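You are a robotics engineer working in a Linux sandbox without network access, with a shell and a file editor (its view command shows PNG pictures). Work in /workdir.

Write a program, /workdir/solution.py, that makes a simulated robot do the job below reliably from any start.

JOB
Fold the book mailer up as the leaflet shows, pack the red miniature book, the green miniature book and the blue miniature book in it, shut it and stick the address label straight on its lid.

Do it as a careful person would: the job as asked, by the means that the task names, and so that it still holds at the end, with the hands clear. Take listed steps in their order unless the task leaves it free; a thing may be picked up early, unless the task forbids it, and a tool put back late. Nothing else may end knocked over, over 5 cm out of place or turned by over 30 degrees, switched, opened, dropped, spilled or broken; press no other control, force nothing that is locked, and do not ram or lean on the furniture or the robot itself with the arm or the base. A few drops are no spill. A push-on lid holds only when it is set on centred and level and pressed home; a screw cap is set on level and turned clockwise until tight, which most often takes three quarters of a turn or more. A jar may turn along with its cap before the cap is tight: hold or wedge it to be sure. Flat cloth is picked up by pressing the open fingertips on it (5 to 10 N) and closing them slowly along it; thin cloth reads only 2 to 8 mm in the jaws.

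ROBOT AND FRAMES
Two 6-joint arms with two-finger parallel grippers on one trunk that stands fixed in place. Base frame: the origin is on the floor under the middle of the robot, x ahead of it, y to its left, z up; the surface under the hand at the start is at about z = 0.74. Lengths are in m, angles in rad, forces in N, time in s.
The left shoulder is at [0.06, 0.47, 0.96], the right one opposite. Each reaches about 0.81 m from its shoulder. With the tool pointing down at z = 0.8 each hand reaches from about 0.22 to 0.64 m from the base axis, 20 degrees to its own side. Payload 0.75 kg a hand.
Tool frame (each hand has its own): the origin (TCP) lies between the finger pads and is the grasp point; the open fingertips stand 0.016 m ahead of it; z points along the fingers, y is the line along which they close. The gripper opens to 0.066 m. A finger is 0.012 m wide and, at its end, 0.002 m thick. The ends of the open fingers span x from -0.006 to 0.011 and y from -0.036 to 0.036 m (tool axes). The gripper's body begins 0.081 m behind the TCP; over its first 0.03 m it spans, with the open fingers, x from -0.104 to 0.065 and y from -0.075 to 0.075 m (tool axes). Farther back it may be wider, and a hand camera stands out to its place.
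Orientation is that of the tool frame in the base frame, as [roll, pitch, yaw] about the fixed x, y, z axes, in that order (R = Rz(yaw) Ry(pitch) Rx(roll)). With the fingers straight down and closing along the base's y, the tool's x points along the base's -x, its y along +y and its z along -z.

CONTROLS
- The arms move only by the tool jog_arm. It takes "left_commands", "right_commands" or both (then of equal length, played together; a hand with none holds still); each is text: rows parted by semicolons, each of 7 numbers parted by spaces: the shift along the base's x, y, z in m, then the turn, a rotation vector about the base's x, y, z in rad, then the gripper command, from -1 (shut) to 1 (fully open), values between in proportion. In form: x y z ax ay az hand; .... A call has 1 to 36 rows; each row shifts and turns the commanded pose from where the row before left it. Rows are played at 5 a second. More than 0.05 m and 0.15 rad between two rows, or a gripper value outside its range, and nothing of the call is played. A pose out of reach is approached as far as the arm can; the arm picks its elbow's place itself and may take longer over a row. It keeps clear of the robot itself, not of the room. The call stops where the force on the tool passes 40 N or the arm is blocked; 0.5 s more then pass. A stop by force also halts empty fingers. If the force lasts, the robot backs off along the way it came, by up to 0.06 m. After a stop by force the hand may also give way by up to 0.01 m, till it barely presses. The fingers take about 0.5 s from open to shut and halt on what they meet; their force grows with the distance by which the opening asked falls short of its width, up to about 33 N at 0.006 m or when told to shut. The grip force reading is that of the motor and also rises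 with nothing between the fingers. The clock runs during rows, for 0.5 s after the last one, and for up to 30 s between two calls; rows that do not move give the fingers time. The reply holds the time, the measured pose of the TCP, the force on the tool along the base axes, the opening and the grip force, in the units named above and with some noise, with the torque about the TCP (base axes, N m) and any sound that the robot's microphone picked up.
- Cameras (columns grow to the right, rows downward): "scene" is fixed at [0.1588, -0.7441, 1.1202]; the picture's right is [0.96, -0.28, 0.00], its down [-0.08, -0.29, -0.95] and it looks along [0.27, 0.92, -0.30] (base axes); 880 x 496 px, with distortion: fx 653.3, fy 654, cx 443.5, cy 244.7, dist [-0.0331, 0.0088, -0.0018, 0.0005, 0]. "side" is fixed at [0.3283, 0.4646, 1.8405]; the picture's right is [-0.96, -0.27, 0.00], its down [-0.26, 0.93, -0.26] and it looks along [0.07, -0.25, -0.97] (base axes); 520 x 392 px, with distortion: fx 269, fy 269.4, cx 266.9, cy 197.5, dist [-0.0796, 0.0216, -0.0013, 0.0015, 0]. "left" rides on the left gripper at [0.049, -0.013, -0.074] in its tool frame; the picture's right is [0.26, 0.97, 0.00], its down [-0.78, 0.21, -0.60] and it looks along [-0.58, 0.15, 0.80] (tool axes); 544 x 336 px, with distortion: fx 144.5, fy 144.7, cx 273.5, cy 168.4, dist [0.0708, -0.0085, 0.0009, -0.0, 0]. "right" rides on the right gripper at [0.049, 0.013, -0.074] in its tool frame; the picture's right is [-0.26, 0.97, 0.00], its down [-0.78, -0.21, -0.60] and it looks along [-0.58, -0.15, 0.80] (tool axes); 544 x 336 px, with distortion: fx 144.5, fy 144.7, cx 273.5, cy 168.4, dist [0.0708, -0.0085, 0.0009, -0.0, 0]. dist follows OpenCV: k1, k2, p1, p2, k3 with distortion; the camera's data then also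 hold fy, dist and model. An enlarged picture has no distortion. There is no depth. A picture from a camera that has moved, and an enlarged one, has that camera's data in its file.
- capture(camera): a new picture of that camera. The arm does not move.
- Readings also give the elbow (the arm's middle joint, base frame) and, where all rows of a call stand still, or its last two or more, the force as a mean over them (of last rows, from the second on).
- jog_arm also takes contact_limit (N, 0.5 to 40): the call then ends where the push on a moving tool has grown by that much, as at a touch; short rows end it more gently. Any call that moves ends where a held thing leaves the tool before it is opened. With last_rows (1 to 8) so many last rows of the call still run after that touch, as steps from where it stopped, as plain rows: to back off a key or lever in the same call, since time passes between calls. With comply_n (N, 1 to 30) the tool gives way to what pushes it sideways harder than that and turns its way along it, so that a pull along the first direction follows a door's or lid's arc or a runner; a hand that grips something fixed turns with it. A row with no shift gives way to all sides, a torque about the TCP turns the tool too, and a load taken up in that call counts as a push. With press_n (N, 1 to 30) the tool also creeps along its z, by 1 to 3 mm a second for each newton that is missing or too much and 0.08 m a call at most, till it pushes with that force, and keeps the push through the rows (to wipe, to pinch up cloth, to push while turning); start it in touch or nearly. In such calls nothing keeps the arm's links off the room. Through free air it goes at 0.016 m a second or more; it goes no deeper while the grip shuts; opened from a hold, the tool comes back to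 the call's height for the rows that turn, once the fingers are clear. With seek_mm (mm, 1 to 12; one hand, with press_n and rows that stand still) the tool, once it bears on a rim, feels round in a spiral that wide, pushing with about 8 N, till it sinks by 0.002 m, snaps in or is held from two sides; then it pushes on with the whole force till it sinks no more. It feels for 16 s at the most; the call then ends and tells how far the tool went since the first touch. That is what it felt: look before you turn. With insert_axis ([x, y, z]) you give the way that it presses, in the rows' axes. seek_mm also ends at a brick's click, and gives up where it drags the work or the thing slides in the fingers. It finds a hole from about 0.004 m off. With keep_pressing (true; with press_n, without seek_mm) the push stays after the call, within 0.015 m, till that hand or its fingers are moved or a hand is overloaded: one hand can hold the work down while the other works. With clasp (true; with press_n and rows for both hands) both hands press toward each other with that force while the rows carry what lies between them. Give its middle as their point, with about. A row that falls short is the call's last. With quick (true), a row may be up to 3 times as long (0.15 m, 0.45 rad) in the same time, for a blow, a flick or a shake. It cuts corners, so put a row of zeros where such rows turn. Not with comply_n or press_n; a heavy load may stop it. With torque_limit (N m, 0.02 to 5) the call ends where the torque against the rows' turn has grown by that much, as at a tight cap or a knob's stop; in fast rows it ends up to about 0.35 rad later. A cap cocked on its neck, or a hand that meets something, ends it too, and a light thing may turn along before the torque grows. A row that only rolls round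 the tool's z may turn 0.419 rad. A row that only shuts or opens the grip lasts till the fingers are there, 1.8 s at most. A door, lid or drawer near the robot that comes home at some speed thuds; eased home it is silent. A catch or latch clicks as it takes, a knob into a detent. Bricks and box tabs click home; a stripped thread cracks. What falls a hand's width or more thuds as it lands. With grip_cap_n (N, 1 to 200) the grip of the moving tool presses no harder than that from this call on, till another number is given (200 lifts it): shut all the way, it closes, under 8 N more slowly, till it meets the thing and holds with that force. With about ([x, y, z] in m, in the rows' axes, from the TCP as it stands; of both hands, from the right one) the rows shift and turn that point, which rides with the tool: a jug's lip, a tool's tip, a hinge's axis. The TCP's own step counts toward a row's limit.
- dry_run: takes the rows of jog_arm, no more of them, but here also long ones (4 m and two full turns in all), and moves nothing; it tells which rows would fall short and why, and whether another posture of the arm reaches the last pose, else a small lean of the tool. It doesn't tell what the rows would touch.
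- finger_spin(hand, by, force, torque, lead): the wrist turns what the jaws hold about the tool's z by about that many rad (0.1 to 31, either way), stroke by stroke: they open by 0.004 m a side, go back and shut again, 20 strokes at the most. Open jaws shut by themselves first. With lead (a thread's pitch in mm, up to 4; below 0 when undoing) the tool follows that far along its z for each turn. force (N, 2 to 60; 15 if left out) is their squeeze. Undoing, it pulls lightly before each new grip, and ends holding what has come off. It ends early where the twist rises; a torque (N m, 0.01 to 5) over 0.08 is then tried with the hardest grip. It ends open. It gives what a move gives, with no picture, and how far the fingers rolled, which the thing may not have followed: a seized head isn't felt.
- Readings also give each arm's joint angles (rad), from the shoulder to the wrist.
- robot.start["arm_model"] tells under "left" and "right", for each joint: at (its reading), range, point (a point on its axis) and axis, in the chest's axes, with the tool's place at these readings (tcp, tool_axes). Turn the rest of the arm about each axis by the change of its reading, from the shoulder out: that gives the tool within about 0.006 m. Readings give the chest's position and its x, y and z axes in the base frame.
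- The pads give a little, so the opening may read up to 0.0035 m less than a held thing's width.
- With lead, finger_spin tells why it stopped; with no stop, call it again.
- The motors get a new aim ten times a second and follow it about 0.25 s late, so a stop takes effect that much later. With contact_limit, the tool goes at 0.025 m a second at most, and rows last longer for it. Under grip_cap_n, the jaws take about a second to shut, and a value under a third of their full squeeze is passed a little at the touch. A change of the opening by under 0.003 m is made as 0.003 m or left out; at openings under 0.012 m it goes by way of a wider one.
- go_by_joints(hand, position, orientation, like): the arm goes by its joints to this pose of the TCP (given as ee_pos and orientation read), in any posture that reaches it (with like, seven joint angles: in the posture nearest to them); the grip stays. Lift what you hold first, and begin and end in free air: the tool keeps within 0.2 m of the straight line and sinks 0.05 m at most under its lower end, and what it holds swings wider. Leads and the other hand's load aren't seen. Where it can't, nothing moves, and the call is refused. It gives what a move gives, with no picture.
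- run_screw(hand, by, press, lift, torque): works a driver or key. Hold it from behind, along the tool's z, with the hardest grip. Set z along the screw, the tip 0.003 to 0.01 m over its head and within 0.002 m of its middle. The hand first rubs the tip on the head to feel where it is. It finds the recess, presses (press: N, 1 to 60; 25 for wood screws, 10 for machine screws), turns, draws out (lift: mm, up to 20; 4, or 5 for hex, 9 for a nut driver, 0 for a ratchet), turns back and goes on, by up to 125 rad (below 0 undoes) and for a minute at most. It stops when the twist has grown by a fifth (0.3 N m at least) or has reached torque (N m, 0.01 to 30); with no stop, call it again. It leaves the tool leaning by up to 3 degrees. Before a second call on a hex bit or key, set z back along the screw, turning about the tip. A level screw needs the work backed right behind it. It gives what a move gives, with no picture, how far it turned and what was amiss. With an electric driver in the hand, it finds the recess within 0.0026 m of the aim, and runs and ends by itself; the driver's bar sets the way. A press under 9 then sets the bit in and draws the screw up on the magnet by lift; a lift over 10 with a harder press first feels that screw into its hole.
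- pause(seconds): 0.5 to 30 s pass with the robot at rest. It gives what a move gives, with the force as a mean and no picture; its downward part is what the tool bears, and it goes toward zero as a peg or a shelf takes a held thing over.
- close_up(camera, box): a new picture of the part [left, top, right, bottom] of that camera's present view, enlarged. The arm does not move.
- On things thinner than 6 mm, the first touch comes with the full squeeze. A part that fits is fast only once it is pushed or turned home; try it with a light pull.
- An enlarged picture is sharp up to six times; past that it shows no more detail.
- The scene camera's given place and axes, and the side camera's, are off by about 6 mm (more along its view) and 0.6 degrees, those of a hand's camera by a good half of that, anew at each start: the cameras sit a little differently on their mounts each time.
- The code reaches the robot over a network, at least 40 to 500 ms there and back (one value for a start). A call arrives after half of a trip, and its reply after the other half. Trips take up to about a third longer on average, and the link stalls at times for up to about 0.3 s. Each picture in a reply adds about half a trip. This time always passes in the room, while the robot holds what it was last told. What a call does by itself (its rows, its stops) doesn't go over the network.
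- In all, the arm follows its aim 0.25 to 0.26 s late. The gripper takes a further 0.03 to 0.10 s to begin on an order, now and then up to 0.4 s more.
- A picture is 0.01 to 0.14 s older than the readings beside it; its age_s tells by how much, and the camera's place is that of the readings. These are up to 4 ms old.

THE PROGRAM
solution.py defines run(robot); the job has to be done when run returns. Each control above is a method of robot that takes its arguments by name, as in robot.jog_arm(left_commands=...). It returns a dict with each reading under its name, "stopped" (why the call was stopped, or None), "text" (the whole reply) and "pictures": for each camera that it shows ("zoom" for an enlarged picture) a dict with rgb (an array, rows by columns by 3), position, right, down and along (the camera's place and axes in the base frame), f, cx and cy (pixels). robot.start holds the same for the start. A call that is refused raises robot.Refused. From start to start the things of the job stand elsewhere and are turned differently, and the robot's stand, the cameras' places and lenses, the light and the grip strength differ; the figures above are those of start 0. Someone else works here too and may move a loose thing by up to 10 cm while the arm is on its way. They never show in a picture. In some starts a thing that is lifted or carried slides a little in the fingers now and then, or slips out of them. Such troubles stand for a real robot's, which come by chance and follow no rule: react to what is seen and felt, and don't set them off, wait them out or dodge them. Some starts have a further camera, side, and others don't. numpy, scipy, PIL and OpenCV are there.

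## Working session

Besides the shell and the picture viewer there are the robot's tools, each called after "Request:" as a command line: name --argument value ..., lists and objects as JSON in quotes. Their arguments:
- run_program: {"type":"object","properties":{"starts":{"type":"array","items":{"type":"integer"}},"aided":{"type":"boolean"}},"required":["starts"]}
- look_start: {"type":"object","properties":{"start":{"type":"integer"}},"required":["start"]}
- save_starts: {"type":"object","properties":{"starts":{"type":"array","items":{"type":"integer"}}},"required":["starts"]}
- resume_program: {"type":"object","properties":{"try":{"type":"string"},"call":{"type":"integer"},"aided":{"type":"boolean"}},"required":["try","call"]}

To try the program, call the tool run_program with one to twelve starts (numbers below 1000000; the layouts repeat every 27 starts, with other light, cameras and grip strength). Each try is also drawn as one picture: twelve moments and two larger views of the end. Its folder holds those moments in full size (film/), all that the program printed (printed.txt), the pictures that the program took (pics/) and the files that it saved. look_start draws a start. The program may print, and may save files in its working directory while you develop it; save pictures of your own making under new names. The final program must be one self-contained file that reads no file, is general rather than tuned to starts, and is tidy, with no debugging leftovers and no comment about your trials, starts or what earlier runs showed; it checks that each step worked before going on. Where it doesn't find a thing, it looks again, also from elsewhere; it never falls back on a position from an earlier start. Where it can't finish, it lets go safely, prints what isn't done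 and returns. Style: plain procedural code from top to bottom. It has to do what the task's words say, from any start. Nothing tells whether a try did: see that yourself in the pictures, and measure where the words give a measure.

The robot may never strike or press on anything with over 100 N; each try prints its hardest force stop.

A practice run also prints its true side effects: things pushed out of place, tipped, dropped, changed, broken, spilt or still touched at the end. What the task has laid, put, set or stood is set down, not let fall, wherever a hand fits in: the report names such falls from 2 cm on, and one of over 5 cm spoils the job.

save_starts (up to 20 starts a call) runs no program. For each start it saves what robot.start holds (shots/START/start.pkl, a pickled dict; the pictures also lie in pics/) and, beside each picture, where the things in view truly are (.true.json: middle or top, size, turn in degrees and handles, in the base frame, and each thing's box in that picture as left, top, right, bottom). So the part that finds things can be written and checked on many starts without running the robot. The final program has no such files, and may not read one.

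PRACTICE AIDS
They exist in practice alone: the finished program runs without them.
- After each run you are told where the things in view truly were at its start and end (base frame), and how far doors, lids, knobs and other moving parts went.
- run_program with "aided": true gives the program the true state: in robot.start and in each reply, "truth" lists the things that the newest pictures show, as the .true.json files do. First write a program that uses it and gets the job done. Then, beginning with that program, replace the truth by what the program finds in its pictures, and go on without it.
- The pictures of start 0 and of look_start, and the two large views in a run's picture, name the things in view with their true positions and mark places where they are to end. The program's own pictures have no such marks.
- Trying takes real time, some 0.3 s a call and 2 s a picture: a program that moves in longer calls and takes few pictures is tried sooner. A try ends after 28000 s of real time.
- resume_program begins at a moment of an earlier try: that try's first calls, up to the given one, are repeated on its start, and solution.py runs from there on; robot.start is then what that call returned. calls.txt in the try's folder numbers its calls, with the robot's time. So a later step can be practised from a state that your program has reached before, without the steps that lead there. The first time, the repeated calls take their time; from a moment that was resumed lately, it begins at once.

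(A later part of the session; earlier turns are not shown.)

View /workdir/tmp/a.png

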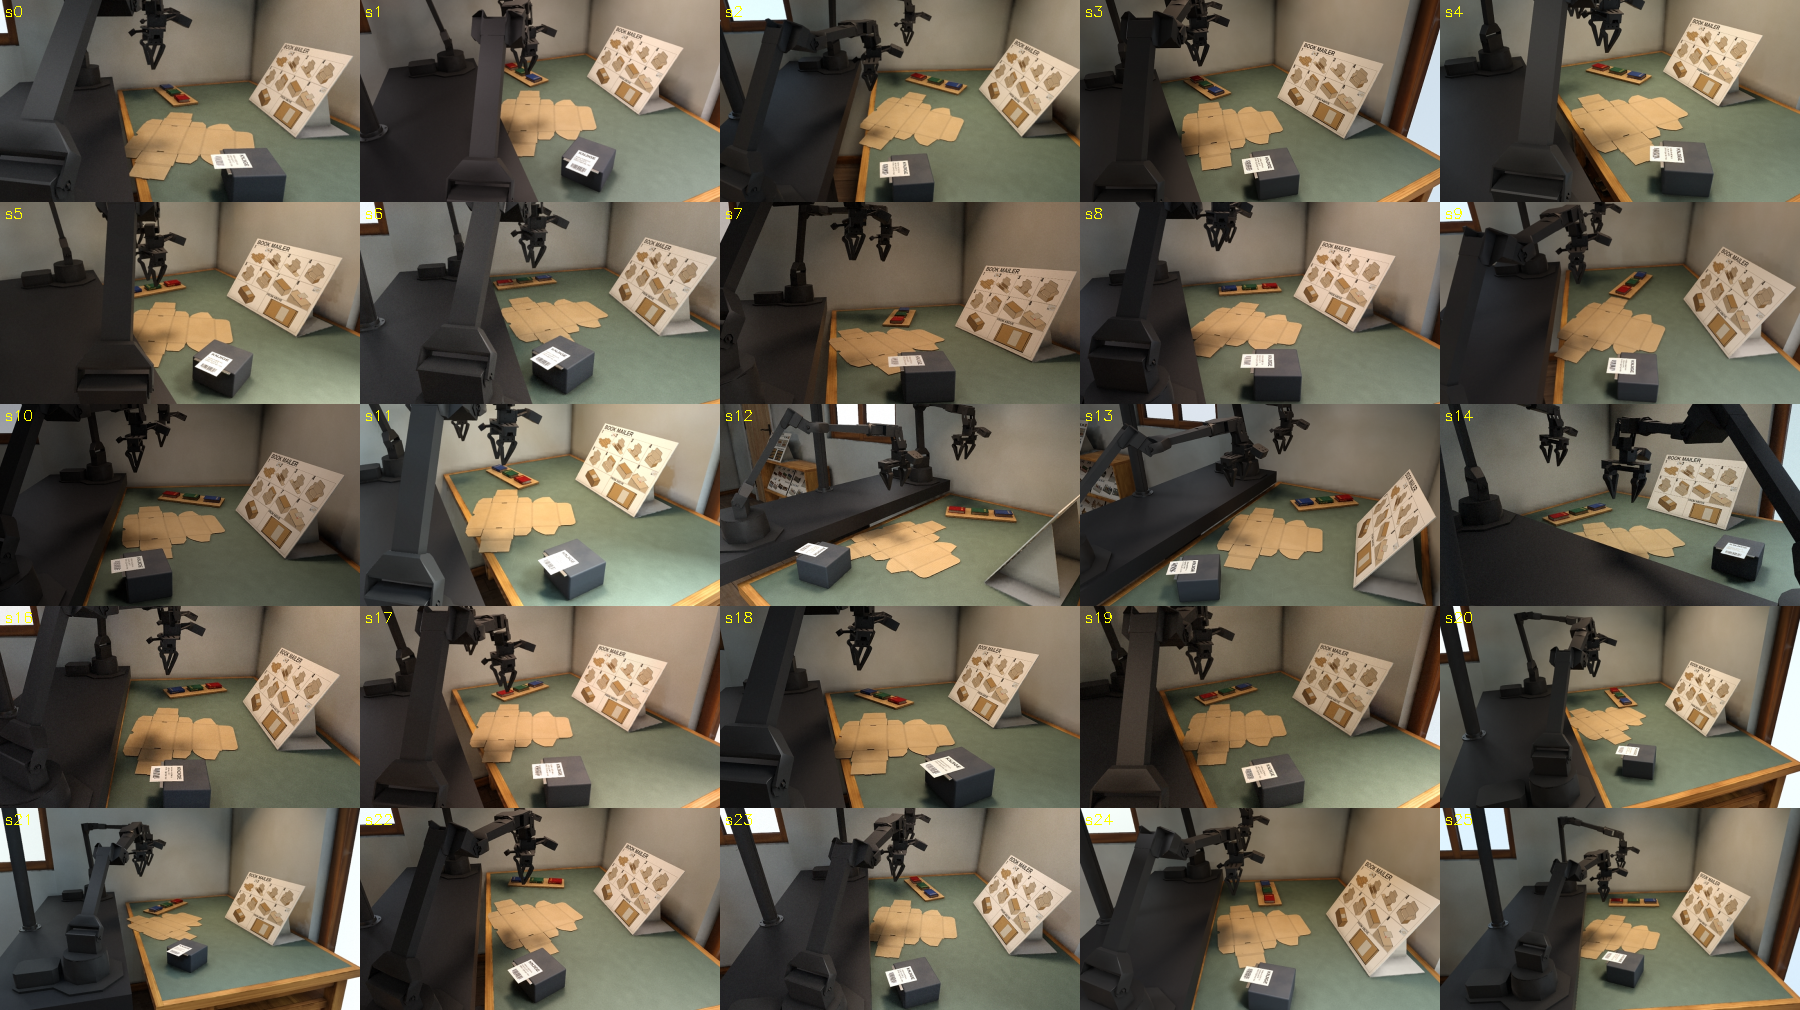

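```bash
cd /workdir && ls && wc -l dev/*.py
```

```text
build.py
dev
exp
geo.py
last.sh
lib.py
mock.py
mont.py
old
pics
runs
shots
solution.py
start0
tmp
   42 dev/a_head.py
  268 dev/b_arm.py
  255 dev/c_see.py
  167 dev/d_cal.py
  183 dev/e_fold.py
  168 dev/f_side.py
   74 dev/g_pack.py
   88 dev/h_shut.py
  103 dev/z_dev.py
 1348 total
```

```bash
cd /workdir && cat dev/a_head.py dev/b_arm.py
```

```text
import re

import numpy as np
import cv2
from scipy.ndimage import map_coordinates
from scipy.optimize import least_squares
from scipy.spatial import cKDTree
from scipy.spatial.transform import Rotation

MM = 0.001
TABLE = 0.74
HANDS = ('left', 'right')
SIDE = {'left': -1, 'right': 1}
OTHER = {'left': 'right', 'right': 'left'}
UP = np.array([0.0, 0.0, 1.0])


class Trouble(Exception):
    """A step that could not be completed."""


def turn(vector):
    """Rotation matrix of a rotation vector."""
    return cv2.Rodrigues(np.array(vector, float))[0]


def turn_of(matrix):
    return Rotation.from_matrix(matrix).as_rotvec()


def about_z(angle):
    return turn([0, 0, angle])


def unit(v):
    v = np.asarray(v, float)
    return v / np.linalg.norm(v, axis=-1, keepdims=True)


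def cross(a, b):
    return a[..., [1, 2, 0]] * b[..., [2, 0, 1]] - a[..., [2, 0, 1]] * b[..., [1, 2, 0]]


# ---------------------------------------------------------------- arms

JOINTS = [0, 1, 3, 4, 5, 6]
TIP = np.array([0.0035, 0.0, 0.017])
OPEN = 0.066
FRICTION = np.radians([0.22, 0.75, 0.5, 0.2, 0.25, 0.2])
SAG = np.radians([0.0, 0.125, 0.06, 0.2, 0.2, 0.0])
STIFFNESS = np.array([72.0, 235.0, 275.0, 45.0, 108.0, 10.0])
PIVOT = np.array([0.35, 0.0, TABLE])
FREE = np.zeros(3)
S = {}


def chain(hand, q):
    """Tool pose, joint points and joint axes that the motors' angles q stand for."""
    m = S['model'][hand]
    R, t, points, axes = np.eye(3), np.zeros(3), [], []
    for a, p, dq in zip(m['axis'], m['point'], q - m['at']):
        axes.append(R @ a)
        points.append(R @ p + t)
        r = turn(a * dq)
        t, R = t + R @ (p - r @ p), R @ r
    return R @ m['tcp'] + t, R @ m['tool'], np.array(points), np.array(axes)


def solve(hand, p, R, q):
    """Motor angles near q for a read pose; None where it is out of reach."""
    q = q.copy()
    for _ in range(60):
        P, Q, points, axes = chain(hand, q)
        e = np.r_[p - P, 0.2 * turn_of(R @ Q.T)]
        if np.abs(e).max() < 2e-6:
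            return q
        J = np.c_[cross(axes, P - points), 0.2 * axes].T
        dq = np.linalg.solve(J.T @ J + 1e-7 * np.eye(6), J.T @ e)
        q += dq * min(1.0, 0.3 / np.abs(dq).max())
    return None


def true_pose(hand, q, cal=None):
    """Tool pose at the motor angles q, corrected by the calibration."""
    cal = S['cal'][hand] if cal is None else cal
    p, R = chain(hand, q + cal[:6])[:2]
    B = turn(cal[9:12])
    return B @ (p - PIVOT) + PIVOT + cal[6:9], B @ R


def true_solve(hand, p, R, q):
    cal = S['cal'][hand]
    B = turn(cal[9:12])
    q = solve(hand, B.T @ (p - PIVOT - cal[6:9]) + PIVOT, B.T @ R, q + cal[:6])
    if q is None:
        return None
    q -= cal[:6]
    low, high = S['model'][hand]['range'].T
    return q if np.all((q > low + 0.03) & (q < high - 0.03)) else None


def weight_torque(hand, q):
    p, R, points, axes = chain(hand, q)
    masses = [(0.8, (points[1] + points[2]) / 2, 1), (0.85, points[3], 2), (0.25, points[4], 3),
              (0.7, p - 0.11 * R[:, 2] - 0.015 * R[:, 0], 5)]
    torque = np.zeros(6)
    for mass, centre, last in masses:
        torque[:last + 1] += (cross(centre - points, -9.8 * mass * UP) * axes).sum(1)[:last + 1]
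    return torque


def take_readings(reply):
    S['reply'] = reply
    for hand in HANDS:
        p = np.array(reply[hand + '_ee_pos'])
        R = Rotation.from_euler('xyz', reply[hand + '_orientation']).as_matrix()
        q = np.array(reply[hand + '_joint angles'])[JOINTS]
        fine = solve(hand, p, R, q)
        S['q'][hand] = fine if fine is not None and np.abs(fine - q).max() < 0.01 else q
        S['read'][hand] = (p, R)


def start_arms(robot):
    start = robot.start
    S.update(robot=robot, model={}, q={}, read={}, aim={}, command={}, way={}, trim={}, cal={}, grip={}, push={}, reset=set(), unsure=set(),
             load={hand: np.zeros((0, 4)) for hand in HANDS}, things={}, folds={})
    for hand in HANDS:
        m = start['arm_model'][hand]
        U, _, V = np.linalg.svd(np.array(m['tool_axes']).T)
        chest = np.array(start['chest position']).round(3)
        S['model'][hand] = dict(axis=unit(np.array(m['axis'])[JOINTS]), point=np.array(m['point'])[JOINTS] + chest,
                                at=np.array(m['at'])[JOINTS], range=np.array(m['range'])[JOINTS],
                                tcp=np.array(m['tcp']) + chest, tool=U @ V)
        S['cal'][hand] = np.zeros(18)
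        S['way'][hand] = np.zeros(6)
        S['trim'][hand] = np.zeros((2, 6))
        S['grip'][hand] = OPEN
        S['push'][hand] = FREE
    take_readings(start)


def jump(hand, q):
    """Go to the motor angles q by the joints, through free air."""
    p, R = chain(hand, q)[:2]
    like = np.zeros(7)
    like[JOINTS] = q
    take_readings(S['robot'].go_by_joints(hand=hand, position=p.tolist(), like=like.tolist(),
                                          orientation=Rotation.from_matrix(R).as_euler('xyz').tolist()))
    S['command'][hand], S['aim'][hand] = (p, R), q.copy()
    S['way'][hand] = np.zeros(6)


def levers(hand, q):
    """Joint torques for each newton that the fingertips push with, along the base's axes."""
    p, R, points, axes = chain(hand, q)
    return cross(axes, p + R @ TIP - points)


def lead(hand, q, way, push):
    """How far the command has to lead the angles q against weight and friction, and to push."""
    trim = S['trim'][hand]
    return (-SAG * weight_torque(hand, q) + way * FRICTION + (trim[1] * (1 + way) + trim[0] * (1 - way)) / 2
            + levers(hand, q) @ push / STIFFNESS)


def felt(hand):
    """The push of the fingertips, reckoned from how far the joints lag behind their command."""
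    q = S['q'][hand]
    command = solve(hand, *S['command'][hand], q)
    torque = (command - q - lead(hand, q, S['way'][hand], np.zeros(3))) * STIFFNESS
    noise = STIFFNESS * FRICTION
    return np.linalg.lstsq(levers(hand, q) / noise[:, None], torque / noise, rcond=None)[0]


def row_text(hand, q, gap, push):
    """One row of a jog, from where the command stands to the motor angles q."""
    S['way'][hand] = np.clip(S['way'][hand] + (q - S['aim'][hand]) / np.radians(0.08), -1, 1)
    p, R = chain(hand, q + lead(hand, q, S['way'][hand], push))[:2]
    p0, R0 = S['command'][hand]
    shift, spin = p - p0, turn_of(R @ R0.T)
    part = 1 / max(1.0, np.linalg.norm(shift) / 0.049, np.linalg.norm(spin) / 0.149)
    shift, spin = (shift * part).round(6), (spin * part).round(6)
    S['command'][hand], S['aim'][hand] = (p0 + shift, turn(spin) @ R0), q
    S['grip'][hand], S['push'][hand] = gap, push
    return ' '.join('%.6f' % x for x in [*shift, *spin, 2 * gap / OPEN - 1])


def play(tracks, **options):
    """Play rows of (motor angles, opening, push) for one hand or both; returns why it stopped, or None."""
    count, first = max(len(rows) for rows in tracks.values()), 0
    while first < count:
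        part = range(first, min(count, first + 36))
        playing = dict(tracks)
        for hand in S['reset'] if not options else ():
            playing.setdefault(hand, [(S['aim'][hand], S['grip'][hand], S['push'][hand])])
        reply = S['robot'].jog_arm(**{hand + '_commands': ';'.join(row_text(hand, *rows[min(k, len(rows) - 1)]) for k in part)
                                      for hand, rows in playing.items()}, **options)
        take_readings(reply)
        S['reset'] -= set(playing)
        short = [hand for hand in playing if hand + ' hand out of reach' in reply['text']]
        why = reply['stopped'] or (short and 'the %s hand falls short' % short[0]) or None
        for hand in (HANDS if reply['stopped'] else short):
            S['command'][hand] = S['read'][hand]
            S['unsure'].add(hand)
            if hand in tracks or hand in short:
                S['aim'][hand], S['way'][hand], S['push'][hand] = S['q'][hand].copy(), np.zeros(6), FREE
            else:
                S['reset'].add(hand)
        if why and 'left the tool' in why:
            first += int(re.search(r'row (\d+)', why).group(1))
            first -= first == count and len(part) > 1
        elif why:
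            print('stopped:', why)
            return why
        else:
            first += 36
    return None


def recover(hand):
    """In free air after a stop: give the arm a command that is known exactly."""
    if hand in S['unsure']:
        q = S['q'][hand].copy()
        try:
            jump(hand, q + lead(hand, q, np.zeros(6), FREE))
        except S['robot'].Refused as refusal:
            print('   refused', refusal)
            return
        S['aim'][hand], S['push'][hand] = q, FREE
        S['unsure'].discard(hand)


def settle(hands, within=0.7 * MM, tries=3):
    """In free air: correct the commands until the hands stand where they were sent."""
    for attempt in range(tries + 1):
        late = {}
        for hand in hands:
            aim, q = S['aim'][hand], S['q'][hand]
            miss = aim - q
            for j in np.flatnonzero(np.abs(S['way'][hand]) > 0.99):
                S['trim'][hand][int(S['way'][hand][j] > 0), j] += np.clip(0.7 * miss[j], -0.006, 0.006)
            if np.linalg.norm(chain(hand, aim)[0] - chain(hand, q)[0]) > within and attempt < tries:
                S['way'][hand] = np.where(np.abs(miss) > np.radians(0.06), np.sign(miss), S['way'][hand])
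                late[hand] = [(aim, S['grip'][hand], FREE)] * 2
        if not late or play(late):
            return


def glide(hand, poses, speed=0.04, spin=0.5):
    """Rows that lead in straight lines through true tool poses (place, axes, opening, push), at speed m/s."""
    q = S['aim'][hand]
    p0, R0 = true_pose(hand, q)
    gap0, push0 = S['grip'][hand], S['push'][hand]
    rows = []
    for p, R, gap, push in poses:
        swing = turn_of(R @ R0.T)
        n = max(1, int(np.ceil(5 * max(np.linalg.norm(p - p0) / speed, np.linalg.norm(swing) / spin,
                                       np.linalg.norm(push - push0) / 30) - 0.01)))
        for f in np.arange(1, n + 1) / n:
            q = true_solve(hand, p0 + f * (p - p0), turn(f * swing) @ R0, q)
            if q is None:
                raise Trouble('the %s hand cannot reach %s' % (hand, np.round(p, 3)))
            rows.append((q, gap0 + f * (gap - gap0), push0 + f * (push - push0)))
        p0, R0, gap0, push0 = p, R, gap, push
    return rows


def posture(hand, p, R):
    """Motor angles for a true tool pose, with the wrist bent downward."""
    shoulder = S['model'][hand]['point'][1]
    wrist = p - 0.2 * R[:, 2] - shoulder
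    best = None
    for roll in (0.0, 1.3, -1.3):
        for twist in (0.0, 2.0, -2.0):
            seed = np.array([np.arctan2(wrist[1], wrist[0]) * SIDE[hand], 0.3, 1.4, roll, 1.0, twist])
            q = true_solve(hand, p, R, seed)
            if q is not None and q[4] > 0 and (best is None or abs(q[3]) < abs(best[3]) - 0.01):
                best = q
        if best is not None:
            return best
    raise Trouble('the %s hand cannot reach %s' % (hand, np.round(p, 3)))


def swing(hand, q0, q1, gap):
    """Rows through free air: the tool goes straight while the wrist's joints turn evenly."""
    p0, p = true_pose(hand, q0)[0], true_pose(hand, q1)[0]
    fine = []
    for f in np.linspace(0, 1, 25):
        q = q0 + f * (q1 - q0)
        for _ in range(3):
            P, _, points, axes = chain(hand, q)
            J = cross(axes, P - points)[:3].T
            e = p0 + f * (p - p0) - true_pose(hand, q)[0]
            q[:3] += np.linalg.solve(J.T @ J + 1e-4 * np.eye(3), J.T @ e)
        fine.append(q)
    fine = np.array(fine)
    poses = [chain(hand, q)[:2] for q in fine]
    cost = [max(np.linalg.norm(b[0] - a[0]) / 0.03, np.linalg.norm(turn_of(b[1] @ a[1].T)) / 0.125, np.abs(dq).max() / 0.2)
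            for a, b, dq in zip(poses, poses[1:], np.diff(fine, axis=0))]
    run = np.r_[0, np.cumsum(cost)] + np.arange(25) * 1e-6
    n = int(np.ceil(run[-1]))
    marks = np.r_[np.arange(1, n) / n, 1 - 0.4 / n, 1 - 0.1 / n, 1] * run[-1]
    return [(np.array([np.interp(m, run, fine[:, j]) for j in range(6)]), gap, FREE) for m in marks]


def pointing(azimuth, lean, roll=0.0):
    """Tool axes: fingers down, leaning toward the azimuth, rolled about themselves (degrees)."""
    a, l, r = np.radians([azimuth, lean, roll])
    return about_z(a) @ turn([0, -l, 0]) @ np.diag([-1.0, 1.0, -1.0]) @ about_z(r)
```

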